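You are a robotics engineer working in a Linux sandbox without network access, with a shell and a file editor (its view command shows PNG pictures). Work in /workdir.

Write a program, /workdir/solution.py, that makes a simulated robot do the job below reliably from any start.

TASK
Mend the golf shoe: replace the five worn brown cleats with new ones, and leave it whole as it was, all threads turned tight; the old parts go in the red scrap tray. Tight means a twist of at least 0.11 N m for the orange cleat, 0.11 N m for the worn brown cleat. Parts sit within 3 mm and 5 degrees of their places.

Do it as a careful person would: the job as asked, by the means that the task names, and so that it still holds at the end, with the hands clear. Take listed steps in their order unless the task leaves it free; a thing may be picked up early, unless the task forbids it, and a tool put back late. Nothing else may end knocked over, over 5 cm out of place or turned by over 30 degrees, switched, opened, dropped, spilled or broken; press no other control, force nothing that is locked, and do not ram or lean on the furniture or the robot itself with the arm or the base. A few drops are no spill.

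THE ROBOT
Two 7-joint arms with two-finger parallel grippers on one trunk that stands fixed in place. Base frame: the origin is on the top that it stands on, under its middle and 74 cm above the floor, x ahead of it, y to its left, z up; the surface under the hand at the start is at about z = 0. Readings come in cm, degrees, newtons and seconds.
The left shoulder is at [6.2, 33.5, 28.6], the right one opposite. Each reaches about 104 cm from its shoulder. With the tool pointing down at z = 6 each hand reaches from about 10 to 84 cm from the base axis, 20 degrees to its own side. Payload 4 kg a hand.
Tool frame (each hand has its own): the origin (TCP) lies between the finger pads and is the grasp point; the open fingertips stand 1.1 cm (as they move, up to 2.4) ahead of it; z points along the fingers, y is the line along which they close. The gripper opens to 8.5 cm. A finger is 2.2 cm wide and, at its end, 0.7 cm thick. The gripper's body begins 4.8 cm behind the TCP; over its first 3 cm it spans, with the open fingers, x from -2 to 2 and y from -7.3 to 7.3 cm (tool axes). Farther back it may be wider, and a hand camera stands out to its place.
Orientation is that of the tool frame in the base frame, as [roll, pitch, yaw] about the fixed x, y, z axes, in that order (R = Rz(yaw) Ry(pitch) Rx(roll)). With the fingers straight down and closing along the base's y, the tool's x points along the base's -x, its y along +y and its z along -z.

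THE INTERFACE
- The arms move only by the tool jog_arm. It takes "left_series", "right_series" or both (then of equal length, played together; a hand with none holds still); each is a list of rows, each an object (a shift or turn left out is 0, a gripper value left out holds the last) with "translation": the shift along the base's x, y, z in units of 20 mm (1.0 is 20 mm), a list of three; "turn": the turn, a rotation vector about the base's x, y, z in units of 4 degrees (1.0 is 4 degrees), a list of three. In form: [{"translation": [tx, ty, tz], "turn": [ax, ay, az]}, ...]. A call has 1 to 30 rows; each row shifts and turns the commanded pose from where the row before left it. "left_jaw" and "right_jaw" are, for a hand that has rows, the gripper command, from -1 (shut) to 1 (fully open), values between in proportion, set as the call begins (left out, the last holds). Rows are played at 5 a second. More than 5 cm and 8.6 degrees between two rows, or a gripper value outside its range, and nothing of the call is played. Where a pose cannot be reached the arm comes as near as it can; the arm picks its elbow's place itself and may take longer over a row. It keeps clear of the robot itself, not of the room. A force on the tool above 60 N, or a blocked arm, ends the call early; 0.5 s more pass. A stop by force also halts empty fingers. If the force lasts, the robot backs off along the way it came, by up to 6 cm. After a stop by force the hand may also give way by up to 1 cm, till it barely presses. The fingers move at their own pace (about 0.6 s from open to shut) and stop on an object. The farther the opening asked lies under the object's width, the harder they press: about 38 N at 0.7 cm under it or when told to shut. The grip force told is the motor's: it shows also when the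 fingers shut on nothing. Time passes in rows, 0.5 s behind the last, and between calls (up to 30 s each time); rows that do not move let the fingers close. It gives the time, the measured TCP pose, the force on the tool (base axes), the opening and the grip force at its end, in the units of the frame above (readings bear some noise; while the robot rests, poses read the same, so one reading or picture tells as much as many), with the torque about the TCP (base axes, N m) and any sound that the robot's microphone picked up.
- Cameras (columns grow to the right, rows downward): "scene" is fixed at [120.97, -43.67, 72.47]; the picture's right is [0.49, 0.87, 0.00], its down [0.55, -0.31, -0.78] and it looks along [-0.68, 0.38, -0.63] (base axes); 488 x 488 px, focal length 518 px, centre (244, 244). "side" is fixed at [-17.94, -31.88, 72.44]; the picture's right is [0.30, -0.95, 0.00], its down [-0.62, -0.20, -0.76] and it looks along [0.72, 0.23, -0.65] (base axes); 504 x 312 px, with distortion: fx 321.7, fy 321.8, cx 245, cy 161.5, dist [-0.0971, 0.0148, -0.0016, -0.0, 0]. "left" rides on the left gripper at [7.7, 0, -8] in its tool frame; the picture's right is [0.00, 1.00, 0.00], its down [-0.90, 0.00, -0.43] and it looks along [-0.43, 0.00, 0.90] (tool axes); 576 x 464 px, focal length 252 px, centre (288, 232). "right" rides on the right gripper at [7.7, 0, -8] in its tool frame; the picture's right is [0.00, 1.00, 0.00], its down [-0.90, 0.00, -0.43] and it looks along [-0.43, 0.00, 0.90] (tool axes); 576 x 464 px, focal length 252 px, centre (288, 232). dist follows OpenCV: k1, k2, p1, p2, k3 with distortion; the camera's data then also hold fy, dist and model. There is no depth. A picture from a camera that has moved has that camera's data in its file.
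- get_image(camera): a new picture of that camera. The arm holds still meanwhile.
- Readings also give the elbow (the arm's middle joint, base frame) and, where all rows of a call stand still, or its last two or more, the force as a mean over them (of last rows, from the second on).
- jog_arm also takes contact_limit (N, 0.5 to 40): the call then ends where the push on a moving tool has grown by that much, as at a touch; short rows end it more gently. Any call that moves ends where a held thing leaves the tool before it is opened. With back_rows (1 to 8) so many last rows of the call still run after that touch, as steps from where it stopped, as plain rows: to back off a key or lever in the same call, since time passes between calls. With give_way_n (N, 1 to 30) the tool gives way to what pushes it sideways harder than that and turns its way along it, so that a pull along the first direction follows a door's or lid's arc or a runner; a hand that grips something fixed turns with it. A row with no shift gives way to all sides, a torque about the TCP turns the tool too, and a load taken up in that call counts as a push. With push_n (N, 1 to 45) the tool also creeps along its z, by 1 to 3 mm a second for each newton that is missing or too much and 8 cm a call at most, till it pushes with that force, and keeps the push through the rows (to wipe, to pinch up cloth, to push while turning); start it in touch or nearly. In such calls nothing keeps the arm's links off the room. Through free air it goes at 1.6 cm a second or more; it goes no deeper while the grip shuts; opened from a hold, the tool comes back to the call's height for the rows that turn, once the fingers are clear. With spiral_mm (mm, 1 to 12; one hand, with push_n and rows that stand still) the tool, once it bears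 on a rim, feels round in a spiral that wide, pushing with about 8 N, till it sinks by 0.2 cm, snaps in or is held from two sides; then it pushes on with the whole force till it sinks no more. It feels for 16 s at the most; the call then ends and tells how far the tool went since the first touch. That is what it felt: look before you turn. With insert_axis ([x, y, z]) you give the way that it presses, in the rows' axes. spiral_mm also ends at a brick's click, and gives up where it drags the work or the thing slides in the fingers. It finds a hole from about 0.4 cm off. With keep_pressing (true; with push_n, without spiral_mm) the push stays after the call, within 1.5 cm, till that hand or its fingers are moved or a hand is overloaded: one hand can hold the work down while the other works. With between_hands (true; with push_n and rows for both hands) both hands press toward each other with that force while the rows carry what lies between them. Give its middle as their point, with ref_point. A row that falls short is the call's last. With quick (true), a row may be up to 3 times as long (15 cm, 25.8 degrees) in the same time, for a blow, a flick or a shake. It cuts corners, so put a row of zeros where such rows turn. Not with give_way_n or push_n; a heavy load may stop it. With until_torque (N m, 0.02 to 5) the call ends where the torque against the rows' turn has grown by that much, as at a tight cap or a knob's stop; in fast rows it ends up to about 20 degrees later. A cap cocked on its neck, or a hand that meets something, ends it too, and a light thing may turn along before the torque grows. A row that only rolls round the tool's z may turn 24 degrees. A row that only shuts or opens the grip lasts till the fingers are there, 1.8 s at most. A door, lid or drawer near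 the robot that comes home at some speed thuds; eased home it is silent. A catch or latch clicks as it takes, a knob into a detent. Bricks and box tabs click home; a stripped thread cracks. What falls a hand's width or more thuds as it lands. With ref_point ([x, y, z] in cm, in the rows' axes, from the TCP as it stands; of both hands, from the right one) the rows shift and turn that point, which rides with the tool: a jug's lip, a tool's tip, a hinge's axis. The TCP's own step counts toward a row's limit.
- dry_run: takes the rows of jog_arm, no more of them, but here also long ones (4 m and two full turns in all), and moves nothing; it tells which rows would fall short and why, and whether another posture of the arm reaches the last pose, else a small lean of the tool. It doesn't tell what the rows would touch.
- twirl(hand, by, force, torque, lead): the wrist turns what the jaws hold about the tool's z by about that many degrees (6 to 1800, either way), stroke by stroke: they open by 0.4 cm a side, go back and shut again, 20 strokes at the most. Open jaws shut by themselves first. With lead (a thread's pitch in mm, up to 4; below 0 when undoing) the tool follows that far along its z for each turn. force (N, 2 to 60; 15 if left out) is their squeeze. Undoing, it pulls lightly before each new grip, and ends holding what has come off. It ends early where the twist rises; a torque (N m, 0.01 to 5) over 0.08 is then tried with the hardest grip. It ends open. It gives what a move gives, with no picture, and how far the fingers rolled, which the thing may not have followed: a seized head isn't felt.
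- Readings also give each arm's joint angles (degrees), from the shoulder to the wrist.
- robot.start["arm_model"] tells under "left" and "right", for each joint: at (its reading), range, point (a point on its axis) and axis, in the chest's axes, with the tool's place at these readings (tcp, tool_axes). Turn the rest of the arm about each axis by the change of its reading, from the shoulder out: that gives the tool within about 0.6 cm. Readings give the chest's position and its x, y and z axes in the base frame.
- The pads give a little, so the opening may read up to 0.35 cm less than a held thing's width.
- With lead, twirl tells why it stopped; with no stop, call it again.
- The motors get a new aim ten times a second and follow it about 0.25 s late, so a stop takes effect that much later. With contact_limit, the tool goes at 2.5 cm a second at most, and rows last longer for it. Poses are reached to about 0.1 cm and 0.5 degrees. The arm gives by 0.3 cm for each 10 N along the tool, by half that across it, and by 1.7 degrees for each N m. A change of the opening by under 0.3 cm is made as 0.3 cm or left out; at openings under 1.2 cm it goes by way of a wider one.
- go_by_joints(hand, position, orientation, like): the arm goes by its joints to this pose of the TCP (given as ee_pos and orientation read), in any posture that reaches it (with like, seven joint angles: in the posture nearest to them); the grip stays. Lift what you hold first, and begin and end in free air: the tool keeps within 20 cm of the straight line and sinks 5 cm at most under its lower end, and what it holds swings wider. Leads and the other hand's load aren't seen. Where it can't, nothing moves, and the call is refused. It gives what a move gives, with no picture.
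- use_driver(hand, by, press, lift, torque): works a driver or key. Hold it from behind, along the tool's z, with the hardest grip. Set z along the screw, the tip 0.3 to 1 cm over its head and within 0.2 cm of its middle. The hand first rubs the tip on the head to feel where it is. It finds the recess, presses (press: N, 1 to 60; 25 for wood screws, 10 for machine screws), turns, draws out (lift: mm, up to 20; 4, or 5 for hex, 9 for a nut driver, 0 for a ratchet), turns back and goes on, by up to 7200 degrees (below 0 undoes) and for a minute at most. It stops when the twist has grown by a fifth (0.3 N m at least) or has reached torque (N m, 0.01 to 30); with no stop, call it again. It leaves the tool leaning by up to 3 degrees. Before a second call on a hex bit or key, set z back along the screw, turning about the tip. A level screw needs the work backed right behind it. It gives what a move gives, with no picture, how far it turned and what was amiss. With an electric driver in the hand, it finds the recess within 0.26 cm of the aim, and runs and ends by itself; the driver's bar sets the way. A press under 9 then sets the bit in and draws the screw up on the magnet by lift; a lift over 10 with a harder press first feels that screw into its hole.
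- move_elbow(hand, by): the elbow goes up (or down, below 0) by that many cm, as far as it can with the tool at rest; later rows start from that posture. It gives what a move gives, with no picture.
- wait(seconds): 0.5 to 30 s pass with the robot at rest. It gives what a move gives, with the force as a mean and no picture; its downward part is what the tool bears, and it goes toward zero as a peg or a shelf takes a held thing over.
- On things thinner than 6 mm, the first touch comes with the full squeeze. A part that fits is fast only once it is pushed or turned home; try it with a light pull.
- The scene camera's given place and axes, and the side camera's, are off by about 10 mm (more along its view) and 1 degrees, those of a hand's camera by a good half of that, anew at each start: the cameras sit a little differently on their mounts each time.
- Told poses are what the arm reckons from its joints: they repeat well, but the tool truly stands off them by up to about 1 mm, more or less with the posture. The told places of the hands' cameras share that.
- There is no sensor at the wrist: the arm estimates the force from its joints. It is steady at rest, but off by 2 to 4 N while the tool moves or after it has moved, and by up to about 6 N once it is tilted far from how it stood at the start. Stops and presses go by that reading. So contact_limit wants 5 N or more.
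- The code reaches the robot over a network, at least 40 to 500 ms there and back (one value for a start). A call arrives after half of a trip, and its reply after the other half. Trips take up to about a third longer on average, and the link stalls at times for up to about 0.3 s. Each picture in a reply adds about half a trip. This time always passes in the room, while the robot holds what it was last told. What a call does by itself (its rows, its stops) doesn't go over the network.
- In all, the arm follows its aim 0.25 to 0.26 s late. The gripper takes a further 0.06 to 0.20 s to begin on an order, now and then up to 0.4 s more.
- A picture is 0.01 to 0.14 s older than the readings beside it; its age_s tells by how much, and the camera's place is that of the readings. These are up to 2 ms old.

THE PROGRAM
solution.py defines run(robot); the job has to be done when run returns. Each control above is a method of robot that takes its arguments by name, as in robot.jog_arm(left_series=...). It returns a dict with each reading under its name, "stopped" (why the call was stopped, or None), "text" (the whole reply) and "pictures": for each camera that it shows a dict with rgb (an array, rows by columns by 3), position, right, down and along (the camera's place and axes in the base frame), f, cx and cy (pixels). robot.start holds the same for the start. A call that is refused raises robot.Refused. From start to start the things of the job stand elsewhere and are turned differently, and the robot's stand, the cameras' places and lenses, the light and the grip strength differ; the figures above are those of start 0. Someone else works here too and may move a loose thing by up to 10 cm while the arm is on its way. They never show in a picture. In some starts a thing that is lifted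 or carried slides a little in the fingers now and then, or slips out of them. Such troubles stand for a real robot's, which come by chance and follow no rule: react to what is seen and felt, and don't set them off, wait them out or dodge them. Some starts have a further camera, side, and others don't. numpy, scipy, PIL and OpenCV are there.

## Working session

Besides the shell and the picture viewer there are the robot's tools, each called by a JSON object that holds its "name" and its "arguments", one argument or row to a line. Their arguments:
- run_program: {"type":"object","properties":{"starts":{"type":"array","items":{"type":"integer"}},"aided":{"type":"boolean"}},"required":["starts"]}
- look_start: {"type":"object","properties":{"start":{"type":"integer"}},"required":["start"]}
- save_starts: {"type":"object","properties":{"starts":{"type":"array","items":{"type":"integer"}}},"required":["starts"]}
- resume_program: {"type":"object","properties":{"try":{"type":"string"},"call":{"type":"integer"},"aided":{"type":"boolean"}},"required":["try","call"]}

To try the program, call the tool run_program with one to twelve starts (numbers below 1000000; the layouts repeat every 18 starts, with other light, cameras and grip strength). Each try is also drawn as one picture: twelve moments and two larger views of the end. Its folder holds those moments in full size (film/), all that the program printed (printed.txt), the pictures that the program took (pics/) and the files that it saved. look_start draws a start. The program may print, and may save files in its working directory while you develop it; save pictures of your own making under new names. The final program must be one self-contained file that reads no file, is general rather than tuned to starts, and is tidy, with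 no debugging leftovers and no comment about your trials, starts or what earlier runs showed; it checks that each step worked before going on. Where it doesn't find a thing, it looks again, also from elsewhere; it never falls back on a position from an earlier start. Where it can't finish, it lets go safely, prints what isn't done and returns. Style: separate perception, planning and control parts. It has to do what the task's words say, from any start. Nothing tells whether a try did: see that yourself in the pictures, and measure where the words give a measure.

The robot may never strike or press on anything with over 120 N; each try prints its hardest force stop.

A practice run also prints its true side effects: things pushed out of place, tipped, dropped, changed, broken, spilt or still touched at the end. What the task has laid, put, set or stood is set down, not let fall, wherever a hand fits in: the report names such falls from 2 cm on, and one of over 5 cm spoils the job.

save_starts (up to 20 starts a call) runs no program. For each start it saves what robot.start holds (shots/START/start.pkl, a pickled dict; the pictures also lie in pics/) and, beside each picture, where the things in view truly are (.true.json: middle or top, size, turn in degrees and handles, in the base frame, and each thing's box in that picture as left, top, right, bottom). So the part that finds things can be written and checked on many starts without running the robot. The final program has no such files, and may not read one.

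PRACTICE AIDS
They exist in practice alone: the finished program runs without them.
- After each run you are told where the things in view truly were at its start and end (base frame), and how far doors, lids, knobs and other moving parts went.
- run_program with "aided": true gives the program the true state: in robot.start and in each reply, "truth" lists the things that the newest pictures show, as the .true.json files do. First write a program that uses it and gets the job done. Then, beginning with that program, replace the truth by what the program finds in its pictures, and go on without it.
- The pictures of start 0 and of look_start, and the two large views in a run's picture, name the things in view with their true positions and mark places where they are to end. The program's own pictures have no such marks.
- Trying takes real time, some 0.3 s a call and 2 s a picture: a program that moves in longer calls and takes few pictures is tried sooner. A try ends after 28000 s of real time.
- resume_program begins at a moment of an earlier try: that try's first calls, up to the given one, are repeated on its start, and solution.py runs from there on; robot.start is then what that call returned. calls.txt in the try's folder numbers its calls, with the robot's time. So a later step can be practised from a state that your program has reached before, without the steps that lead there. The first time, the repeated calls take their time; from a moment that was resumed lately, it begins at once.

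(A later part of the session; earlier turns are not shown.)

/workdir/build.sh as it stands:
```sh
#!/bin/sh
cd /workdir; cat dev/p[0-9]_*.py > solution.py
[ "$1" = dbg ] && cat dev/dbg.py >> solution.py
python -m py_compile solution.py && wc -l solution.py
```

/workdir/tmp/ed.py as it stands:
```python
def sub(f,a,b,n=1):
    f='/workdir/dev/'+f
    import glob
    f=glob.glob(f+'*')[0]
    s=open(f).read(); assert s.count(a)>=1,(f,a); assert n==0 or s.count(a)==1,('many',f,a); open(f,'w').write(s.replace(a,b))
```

```bash
cd /workdir; head -n 210 runs/013_start9/debug.txt | cut -c1-170
```

```text
   0     0s > survey 
   0     0s   > park 
   6    11s   pic 0 [ 51.81 -31.66  40.08] gap 3.64 [('oran', [52.0, -6.6, 12.7], 0.0, 0)]
   9    14s   pic 1 [32.9  -9.13 40.  ] gap 3.64 [('worn', [38.8, -5.7, 12.7], 0.0, 0)]
  12    17s   pic 2 [50.1  10.91 40.03] gap 3.64 [('worn', [52.0, -0.4, 12.7], 0.0, 0)]
  15    20s   pic 3 [67.63 -5.61 36.67] gap 3.64 [('oran', [62.4, -3.5, 12.7], 0.0, 0)]
  18    22s   pic 4 [ 64.68 -20.43  36.64] gap 3.64 [('worn', [57.5, -6.7, 12.7], 0.0, 0)]
  18    22s   < set_place leaflet <[54.19 18.21  0.  ] ax[0. 0. 1.] y6> -> None [0.0]
  18    22s   < set_place holder <[78.55 -3.42  0.  ] ax[0. 0. 1.] y-0> -> None [0.0]
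  18    22s   < set_place tray <[20.28 -3.22  0.  ] ax[0. 0. 1.] y-0> -> None [0.0]
  18    22s   > study_sole 
  21    31s     pic 5 [46.25 -6.25 32.51] gap 3.64 [('oran', [52.0, -6.6, 12.7], 0.0, 0)]
  24    33s     pic 6 [55.36 -3.49 23.64] gap 3.64 [('worn', [57.5, -0.3, 12.7], 0.0, 0)]
  27    38s     pic 7 [57.79 -6.12 25.06] gap 3.64 [('worn', [57.5, -6.7, 12.7], 0.0, 0)]
  30    41s     pic 8 [41.37 -4.5  22.8 ] gap 3.64 [('worn', [38.8, -5.7, 12.7], 0.0, 0)]
  33    46s     pic 9 [41.47  6.7  19.71] gap 3.64 [('worn', [38.8, -1.3, 12.7], 0.0, 0)]
  36    51s     pic 10 [57.14 -2.88 21.01] gap 3.64 [('worn', [57.5, -0.3, 12.7], 0.0, 0)]
  36    51s     < calibrate <[50.21 -3.21  0.  ] ax[0. 0. 1.] y-1> -> (<[50.07 -3.59  0.03] ax[0. 0. 1.] y0> 0.33) [0.9]
  36    51s     < calibrate <[50.07 -3.59  0.03] ax[0. 0. 1.] y0> -> (<[50.07 -3.58  0.03] ax[0. 0. 1.] y0> 0.34) [0.9]
  36    51s   < study_sole  -> . [4.0]
  36    51s   < set_place leaflet <[52.9  17.79  0.  ] ax[0. 0. 1.] y6> -> None [0.0]
  36    51s   < set_place holder <[77.86 -3.61  0.  ] ax[0. 0. 1.] y0> -> None [0.0]
  36    51s   < set_place tray <[19.92 -3.6   0.  ] ax[0. 0. 1.] y1> -> None [0.0]
  36    51s > tighten 2 0
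  36    51s   > is_tight 2
  40    73s       pic 11 [52.08 -6.67 16.52] gap 3.25 [('oran', [52.0, -6.6, 12.7], 0.0, 0)]
  40    73s       < find_again <[52.07 -6.68 12.98] ax[0. 0. 1.] y0> new -> (<[52.03 -6.63 12.99] ax[-0.  0.  1.] y120> 0.99) [0.1]
  40    73s     < spin 2 -> 0.28 [0.4]
  41    75s       feel [52.07 -6.68 15.11] short 0.22 F [1.4 2.5 1.5]
  44    79s     < turn_on 2 <[52.07 -6.68 16.58] ax[ 0.  0. -1.] y42> 25 2.00 -> 0.12 [0.0]
  46    82s       pic 12 [52.06 -6.72 16.54] gap 3.18 [('oran', [52.0, -6.6, 12.7], 0.0, 0)]
  46    82s       < find_again <[52.07 -6.68 12.98] ax[0. 0. 1.] y0> new -> (<[52.03 -6.66 12.97] ax[-0.  0.  1.] y120> 0.99) [0.1]
  46    82s     < spin 2 -> 0.32 [0.4]
  49    84s       pic 13 [52.13 -6.62 16.55] gap 3.18 [('oran', [52.0, -6.6, 12.7], 0.0, 0)]
  49    84s       < find_again <[52.07 -6.68 12.98] ax[0. 0. 1.] y0> new -> (<[52.06 -6.67 12.98] ax[-0.  0.  1.] y120> 0.98) [0.1]
  49    84s     < spin 2 -> 0.31 [0.3]
  50    86s       feel [52.07 -6.68 15.11] short 0.21 F [0.9 0.1 1.5]
  53    91s     < turn_on 2 <[52.07 -6.68 16.58] ax[ 0.  0. -1.] y42> 25 0.00 -> 0.27 [0.0]
  56    94s       pic 14 [52.08 -6.67 16.65] gap 3.25 [('oran', [52.0, -6.6, 12.7], 0.0, 0)]
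  56    94s       < find_again <[52.07 -6.68 12.98] ax[0. 0. 1.] y0> new -> (<[52.03 -6.64 12.97] ax[-0. -0.  1.] y120> 0.99) [0.0]
  56    94s     < spin 2 -> 0.37 [0.3]
  56    94s   < is_tight  -> True [1.9]
  56    94s < tighten  -> True [1.9]
  56    94s > tighten 6 0
  56    94s   > is_tight 6
  60    97s       pic 15 [62.47 -3.56 16.58] gap 3.25 [('oran', [62.4, -3.5, 12.7], 0.0, 0)]
  60    97s       < find_again <[62.47 -3.58 12.98] ax[0. 0. 1.] y0> new -> (<[62.42 -3.55 12.99] ax[-0.  0.  1.] y120> 0.99) [0.1]
  60    97s     < spin 6 -> 0.30 [0.3]
  61    99s       feel [62.47 -3.58 15.11] short 0.14 F [-0.4  0.2  2.1]
  64   104s     < turn_on 6 <[62.47 -3.58 16.58] ax[ 0.  0. -1.] y40> 25 2.00 -> 0.24 [0.0]
  66   106s       pic 16 [62.45 -3.57 16.59] gap 3.18 [('oran', [62.4, -3.5, 12.7], 0.0, 0)]
  66   106s       < find_again <[62.47 -3.58 12.98] ax[0. 0. 1.] y0> new -> (<[62.43 -3.53 12.99] ax[-0.  0.  1.] y121> 0.98) [0.1]
  66   106s     < spin 6 -> 1.18 [0.4]
  66   106s   < is_tight  -> True [0.9]
  66   106s < tighten  -> True [0.9]
  66   106s > unscrew 0
  70   114s   feel [38.87 -5.79 15.08] short 0.09 F [2.3 1.  1.9]
  74   122s   < comes_away  -> False [0.0]
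  79   135s   feel [38.87 -5.79 15.08] short 0.04 F [ 1.  -1.2  2.6]
  82   142s   < comes_away  -> True [0.0]
  83   144s > scrap 
  87   154s   feel [24.1  -3.52  7.38] short 0.08 F [-0.5  1.   1.6]
  88   154s   pic 17 [24.03 -3.56  7.37] gap 2.45 [('worn', [24.0, -3.5, 5.2], 156.0, 0)]
  89   157s   feel [24.1  -3.52  4.28] short 0.16 F [ 0.3 -0.1  1.3]
  90   157s   pic 18 [23.95 -3.45  4.31] gap 2.45 [('worn', [23.9, -3.4, 2.2], 156.0, 0)]
  90   157s   > lay_down <[24.1  -3.52  2.68] ax[ 0.  0. -1.] y-29> 1.20
  91   160s     stopped: stopped in row 12 (right hand): the force on the tool changed by as much as was asked; the commanded pose now 
  91   160s     feel [24.1  -3.52  2.68] short 0.57 F [ 1.3 -0.3  2.2]
  94   164s > fetch new
  94   164s   > examine S(new [ 54.75 -14.5    0.9 ] f1)
  97   170s     pic 19 [ 52.25 -18.71   9.87] gap 3.6 [('oran', [54.7, -14.5, 0.7], -149.0, 0)]
 100   176s     pic 20 [ 55.37 -15.14  10.16] gap 3.6 [('worn', [57.5, -6.7, 12.7], 0.0, 0)]
 100   176s     < find_cleat [ 54.75 -14.5    0.9 ] new -> (<[ 54.74 -14.55   0.83] ax[ 0. -0.  1.] y92> 0.97) [0.7]
 100   176s   < examine  -> <[ 54.77 -14.57   0.93] ax[ 0. -0.  1.] y92> [2.0]
 100   176s   > pick <[ 54.77 -14.57   0.93] ax[ 0. -0.  1.] y92> new 3.60
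 103   182s       pic 21 [ 54.65 -15.57   7.41] gap 3.6 [('oran', [54.7, -14.5, 0.7], -149.0, 0)]
 103   182s       < find_again <[ 54.77 -14.57   0.93] ax[ 0. -0.  1.] y92> new -> (<[ 54.73 -14.57   0.93] ax[-0.01  0.    1.  ] y-149> 0.98) [0.1]
 103   182s     < aim <[ 54.77 -14.57   0.93] ax[ 0. -0.  1.] y92> new -> [-0.04 -0.   -0.  ] [0.1]
 105   187s     feel [ 54.73 -14.97   3.2 ] short 0.06 F [ 1.5 -0.7  1.6]
 105   187s     > take <[ 54.73 -14.57   0.93] ax[ 0. -0.  1.] y92> new <[ 54.73 -14.92   2.9 ] ax[-0.    0.17 -0.98] y-90>
 106   187s         pic 22 [ 54.74 -14.92   3.17] gap 3.6 [('oran', [54.7, -14.5, 0.7], -149.0, 0)]
 106   187s         < find_again <[ 54.73 -14.57   0.93] ax[ 0. -0.  1.] y92> new -> (<[ 54.75 -14.59   0.93] ax[ 0. -0.  1.] y-149> 0.98) [0.1]
 106   187s       < aim <[ 54.73 -14.57   0.93] ax[ 0. -0.  1.] y92> new -> [ 0.02 -0.01  0.  ] [0.1]
 107   189s       feel [ 54.75 -14.93   2.9 ] short 0.12 F [0.6 1.6 0.9]
 111   195s pic 23 [ 54.64 -15.67   8.87] gap 2.45 [('oran', [54.7, -15.3, 6.7], -149.0, 0)]
 111   195s < find_in_hand <[ 0.14 -0.    2.  ] ax[-0.18 -0.   -0.98] y178> -> (<[-0.09 -0.01  1.98] ax[-0.15 -0.   -0.99] y-2> 0.98) [0.0]
 111   195s > regrip 
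 111   195s   > set_down 
 114   198s     pic 24 [ 54.84 -22.81   4.47] gap 2.45 [('oran', [54.9, -22.5, 2.2], -147.0, 2)]
 114   198s     < find_in_hand <[-0.09 -0.01  1.98] ax[-0.15 -0.   -0.99] y-2> -> (<[-0.09 -0.01  2.01] ax[-0.17  0.   -0.98] y-1> 0.97) [0.0]
 115   200s     > lay_down <[ 54.89 -23.05   2.29] ax[-0.01  0.17 -0.98] y-88> 1.00
 116   203s       stopped: stopped in row 11 (right hand): the force on the tool changed by as much as was asked; the commanded pose now 
 116   203s       feel [ 54.89 -23.05   2.29] short 0.66 F [ 1.4 -0.3  1.5]
 118   205s   < set_down  -> . [1.9]
 119   207s   > take <[ 54.89 -22.61   0.93] ax[-0. -0.  1.] y-87> new <[ 54.89 -22.61   2.93] ax[ 0.  0. -1.] y-88>
 120   207s       pic 25 [ 54.94 -22.61   2.95] gap 3.6 [('oran', [54.9, -22.7, 0.7], -147.0, 0)]
 120   207s       < find_again <[ 54.89 -22.61   0.93] ax[-0. -0.  1.] y-87> new -> (<[ 54.9  -22.7    0.93] ax[-0.   -0.01  1.  ] y-146> 0.98) [0.1]
 120   207s     < aim <[ 54.89 -22.61   0.93] ax[-0. -0.  1.] y-87> new -> [ 0.01 -0.09 -0.  ] [0.1]
 121   208s     feel [ 54.9  -22.7    2.93] short 0.18 F [-0.8  0.2  3.5]
 125   213s pic 26 [ 54.82 -22.56   5.72] gap 2.45 [('oran', [54.8, -22.7, 3.5], -146.0, 0)]
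 125   213s < find_in_hand <[ 0.17 -0.    2.  ] ax[-0.01 -0.01 -1.  ] y-1> -> (<[ 0.02 -0.02  1.96] ax[ 0.03  0.   -1.  ] y-2> 0.98) [0.1]
 125   213s > start_thread 0
 129   224s   pic 27 [38.83 -5.68 17.37] gap 2.45 [('oran', [38.8, -5.6, 15.1], 57.0, 0)]
 129   224s   < find_in_hand <[ 0.02 -0.02  1.96] ax[ 0.03  0.   -1.  ] y-2> -> (<[ 0.04 -0.05  1.98] ax[ 0.03 -0.   -1.  ] y-2> 0.95) [0.1]
 129   224s   > seat_stem [38.87 -5.79 12.53]
 131   228s     stopped: stopped in row 8 (right hand): the force on the tool changed by as much as was asked; the commanded pose now l
 131   228s     feel [38.93 -5.81 14.61] short 0.68 F [0.5 0.6 2. ]
 132   228s     pic 28 [38.82 -5.82 15.29] gap 2.45 [('oran', [38.8, -5.7, 13.0], 57.0, 0)]
 132   228s     < find_again <[38.87 -5.79 13.36] ax[-0.01  0.03  1.  ] y117> new -> (<[38.82 -5.72 13.36] ax[-0.02  0.02  1.  ] y117> 0.98) [0.1]
 135   236s   < comes_away 0.25 -> False [0.0]
 136   237s > tighten 0 1
 139   247s     feel [38.87 -5.79 15.25] short 0.01 F [2.  0.2 1.7]
 142   254s   < turn_on 0 <[38.87 -5.79 16.58] ax[ 0.  0. -1.] y115> 150.00 2.00 -> 0.26 [0.0]
 142   254s   > is_tight 0
 145   260s       pic 29 [38.9  -5.84 16.54] gap 3.25 [('oran', [38.8, -5.7, 12.7], 147.0, 0)]
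 145   260s       < find_again <[38.87 -5.79 12.98] ax[0. 0. 1.] y0> new -> (<[38.82 -5.74 12.97] ax[0. 0. 1.] y87> 0.98) [0.0]
 145   260s     < spin 0 -> 27.03 [0.3]
 146   262s       feel [38.87 -5.79 15.11] short 0.19 F [ 1.1 -0.3  3. ]
 149   267s     < turn_on 0 <[38.87 -5.79 16.58] ax[ 0.  0. -1.] y52> 25 2.00 -> 0.19 [0.0]
 152   270s       pic 30 [38.93 -5.78 16.61] gap 3.25 [('oran', [38.8, -5.7, 12.7], 147.0, 0)]
 152   270s       < find_again <[38.87 -5.79 12.98] ax[0. 0. 1.] y0> new -> (<[38.84 -5.77 12.96] ax[-0.  0.  1.] y87> 0.99) [0.0]
 152   270s     < spin 0 -> 26.90 [0.4]
 152   270s   < is_tight  -> True [0.9]
 152   270s < tighten  -> True [1.0]
 152   270s > unscrew 1
 156   278s   feel [38.86 -1.39 15.08] short 0.10 F [ 0.8 -0.8  2.1]
 160   286s   < comes_away  -> False [0.0]
 165   298s   feel [38.86 -1.39 15.08] short 0.04 F [ 0.3 -0.2  1.3]
 168   306s   < comes_away  -> True [0.0]
 169   308s > scrap 
 172   313s   feel [19.86 -1.19  7.46] short 0.08 F [0.6 1.4 1.9]
 173   313s   pic 31 [19.9  -1.16  7.39] gap 2.45 [('worn', [19.8, -1.2, 5.1], -118.0, 0)]
 174   316s   feel [19.86 -1.19  4.36] short 0.14 F [0.  0.9 1.1]
 175   316s   pic 32 [19.73 -1.16  4.39] gap 2.45 [('worn', [19.7, -1.3, 2.1], -118.0, 0)]
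 175   316s   > lay_down <[19.86 -1.19  2.76] ax[ 0.  0. -1.] y61> 1.20
 176   320s     stopped: stopped in row 12 (right hand): the force on the tool changed by as much as was asked; the commanded pose now 
 176   320s     feel [19.86 -1.19  2.76] short 0.61 F [1.6 0.6 1.8]
 179   324s > fetch new
 179   324s   > examine S(new [ 73.75 -14.     0.9 ] f1)
 182   330s     pic 33 [ 69.08 -15.72   9.87] gap 3.6 [('oran', [73.8, -13.9, 0.7], -180.0, 0)]
 185   336s     pic 34 [ 73.67 -14.95  10.18] gap 3.6 [('oran', [73.8, -13.9, 0.7], -180.0, 0)]
 185   336s     < find_cleat [ 74.  -14.    0.9] new -> (<[ 73.85 -13.94   0.93] ax[0. 0. 1.] y121> 0.97) [0.7]
 185   336s   < examine  -> <[ 73.85 -13.94   0.93] ax[0. 0. 1.] y121> [1.9]
 185   336s   > pick <[ 73.85 -13.94   0.93] ax[0. 0. 1.] y121> new 3.60
 189   348s       pic 35 [ 73.63 -13.83   7.58] gap 3.6 [('oran', [73.8, -13.9, 0.7], -180.0, 0)]
 189   348s       < find_again <[ 73.85 -13.94   0.93] ax[0. 0. 1.] y121> new -> (<[ 73.86 -13.94   0.93] ax[ 0.01 -0.    1.  ] y120> 0.98) [0.1]
 189   348s     < aim <[ 73.85 -13.94   0.93] ax[0. 0. 1.] y121> new -> [ 0.01 -0.   -0.  ] [0.1]
 191   353s     feel [ 73.86 -13.94   3.23] short 0.09 F [ 0.3 -0.2  2.9]
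 191   353s     > take <[ 73.86 -13.94   0.93] ax[0. 0. 1.] y121> new <[ 73.86 -13.94   2.93] ax[ 0. -0. -1.] y70>
 192   353s         pic 36 [ 73.94 -13.94   3.25] gap 3.6 [('oran', [73.8, -13.9, 0.7], -180.0, 0)]
 192   353s         < find_again <[ 73.86 -13.94   0.93] ax[0. 0. 1.] y121> new -> (<[ 73.85 -13.94   0.94] ax[-0.    0.01  1.  ] y120> 0.98) [0.0]
 192   353s       < aim <[ 73.86 -13.94   0.93] ax[0. 0. 1.] y121> new -> [-0.01 -0.    0.  ] [0.1]
 193   355s       feel [ 73.85 -13.94   2.93] short 0.20 F [0.  1.  2.6]
 197   360s pic 37 [ 73.63 -13.98   9.04] gap 2.42 [('oran', [73.7, -13.9, 6.8], 179.0, 0)]
 197   360s < find_in_hand <[0.07 0.   2.02] ax[-0.01 -0.   -1.  ] y-50> -> (<[ 0.01 -0.04  2.03] ax[ 0.01 -0.   -1.  ] y-49> 0.97) [0.1]
 197   360s > start_thread 1
 200   367s   pic 38 [38.72 -1.34 17.48] gap 2.34 [('oran', [38.7, -1.2, 15.2], -135.0, 0)]
 200   367s   < find_in_hand <[ 0.01 -0.04  2.03] ax[ 0.01 -0.   -1.  ] y-49> -> (<[ 0.07 -0.04  2.03] ax[ 0.04  0.   -1.  ] y-46> 0.95) [0.1]
 200   367s   > seat_stem [38.86 -1.39 12.53]
 202   371s     stopped: stopped in row 9 (right hand): the force on the tool changed by as much as was asked; the commanded pose now l
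 202   371s     feel [38.94 -1.43 14.66] short 0.65 F [-0.3  0.9  1.5]
 203   371s     pic 39 [38.86 -1.46 15.31] gap 2.34 [('oran', [38.8, -1.3, 13.0], -135.0, 0)]
 203   371s     < find_again <[38.86 -1.39 13.36] ax[-0.02  0.04  1.  ] y165> new -> (<[38.81 -1.31 13.36] ax[-0.01  0.04  1.  ] y104> 0.99) [0.1]
 206   378s   < comes_away 0.25 -> False [0.0]
 207   380s > tighten 1 1
 211   391s     feel [38.86 -1.39 15.25] short 0.02 F [1.7 0.  3.5]
 214   398s   < turn_on 1 <[38.86 -1.39 16.58] ax[ 0.  0. -1.] y119> 150.00 2.00 -> 0.17 [0.0]
 214   398s   > is_tight 1
 216   403s       pic 40 [38.86 -1.42 16.53] gap 3.18 [('oran', [38.8, -1.3, 12.7], -46.0, 0)]
 216   403s       < find_again <[38.86 -1.39 12.98] ax[0. 0. 1.] y0> new -> (<[38.82 -1.33 12.99] ax[0.01 0.01 1.  ] y134> 0.98) [0.0]
 216   403s     < spin 1 -> 14.24 [0.3]
 217   405s       feel [38.86 -1.39 15.11] short 0.18 F [1.6 0.9 2.1]
 220   410s     < turn_on 1 <[38.86 -1.39 16.58] ax[ 0.  0. -1.] y56> 25 2.00 -> 0.03 [0.0]
 223   414s       pic 41 [38.92 -1.37 16.55] gap 3.18 [('oran', [38.8, -1.3, 12.7], -46.0, 0)]
 223   414s       < find_again <[38.86 -1.39 12.98] ax[0. 0. 1.] y0> new -> (<[38.87 -1.36 13.  ] ax[ 0.01 -0.    1.  ] y135> 0.98) [0.0]
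 223   414s     < spin 1 -> 14.75 [0.4]
 226   416s       pic 42 [38.79 -1.37 16.58] gap 3.18 [('oran', [38.8, -1.3, 12.7], -46.0, 0)]
 226   416s       < find_again <[38.86 -1.39 12.98] ax[0. 0. 1.] y0> new -> (<[38.84 -1.38 12.97] ax[-0.  0.  1.] y135> 0.99) [0.0]
 226   416s     < spin 1 -> 14.74 [0.3]
 227   419s       feel [38.86 -1.39 15.11] short 0.13 F [ 0.3 -0.6  1.7]
 230   423s     < turn_on 1 <[38.86 -1.39 16.58] ax[ 0.  0. -1.] y56> 25 0.00 -> 0.26 [0.0]
 232   425s       pic 43 [38.91 -1.43 16.56] gap 3.25 [('oran', [38.8, -1.3, 12.7], -46.0, 0)]
 232   425s       < find_again <[38.86 -1.39 12.98] ax[0. 0. 1.] y0> new -> (<[38.84 -1.35 13.01] ax[-0. -0.  1.] y135> 0.99) [0.1]
 232   425s     < spin 1 -> 14.52 [0.4]
 232   425s   < is_tight  -> True [1.8]
 232   425s < tighten  -> True [1.9]
 232   425s > unscrew 3
 236   434s   feel [52.06 -0.48 15.08] short 0.06 F [-0.1  2.3  1.7]
 240   442s   < comes_away  -> False [0.0]
 245   455s   feel [52.06 -0.48 15.08] short 0.06 F [ 0.7 -0.8  3.3]
 248   462s   < comes_away  -> True [0.0]
 249   464s > scrap 
 252   470s   feel [15.67 -1.26  7.41] short 0.02 F [ 0.8 -0.2  2.2]
 253   470s   pic 44 [15.65 -1.27  7.41] gap 2.42 [('worn', [15.8, -1.2, 5.2], 12.0, 1)]
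 254   474s   feel [15.67 -1.26  4.31] short 0.04 F [2.4 1.  1.4]
 255   474s   pic 45 [15.66 -1.23  4.33] gap 2.42 [('worn', [15.8, -1.2, 2.1], 13.0, 1)]
 255   474s   > lay_down <[15.67 -1.26  2.71] ax[ 0.  0. -1.] y-179> 1.20
 256   477s     stopped: stopped in row 11 (right hand): the force on the tool changed by as much as was asked; the commanded pose now 
 256   477s     feel [15.67 -1.26  2.71] short 0.55 F [ 1.1 -0.3  3.1]
 259   481s > fetch new
 259   481s   > examine S(new [76.5  8.   0.9] f1)
 262   486s     pic 46 [72.75  4.8   9.89] gap 3.64 [('oran', [76.4, 8.8, 0.7], -13.0, 0)]
 266   492s     pic 47 [68.35 11.72  5.05] gap 3.64 [('oran', [76.4, 8.8, 0.7], -13.0, 0)]
 266   492s     < find_cleat [76.5   8.75  0.9 ] new -> (<[76.41  8.73  1.12] ax[ 0. -0.  1.] y108> 0.96) [0.7]
 266   492s   < examine  -> <[76.46  8.71  0.93] ax[ 0. -0.  1.] y108> [1.6]
 266   492s   > pick <[76.46  8.71  0.93] ax[ 0. -0.  1.] y108> new 3.60
 269   496s       pic 48 [73.42  8.36  6.68] gap 3.64 [('oran', [76.4, 8.8, 0.7], -13.0, 0)]
 269   496s       < find_again <[76.46  8.71  0.93] ax[ 0. -0.  1.] y108> new -> (<[76.42  8.75  0.94] ax[0. 0. 1.] y108> 0.98) [0.1]
 269   496s     < aim <[76.46  8.71  0.93] ax[ 0. -0.  1.] y108> new -> [-0.04  0.04  0.  ] [0.1]
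 271   501s     feel [75.59  8.6   3.1 ] short 0.08 F [ 0.9 -0.9 -0.7]
```

View /workdir/runs/013_start9/film.png

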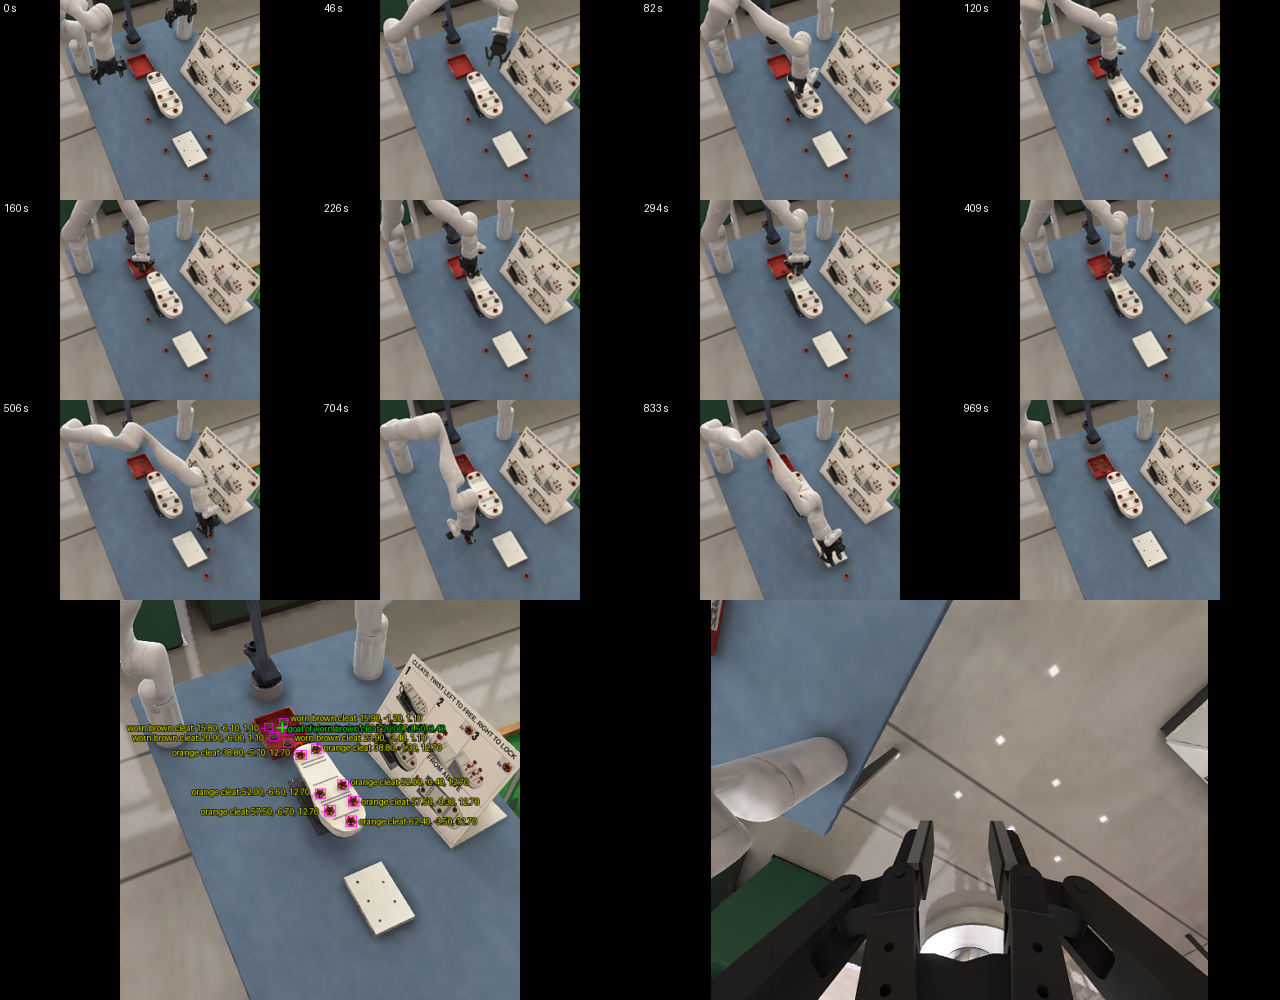

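```bash
cd /workdir
cp -r dev /tmp/dev_v1
```

```text
(no output)
```

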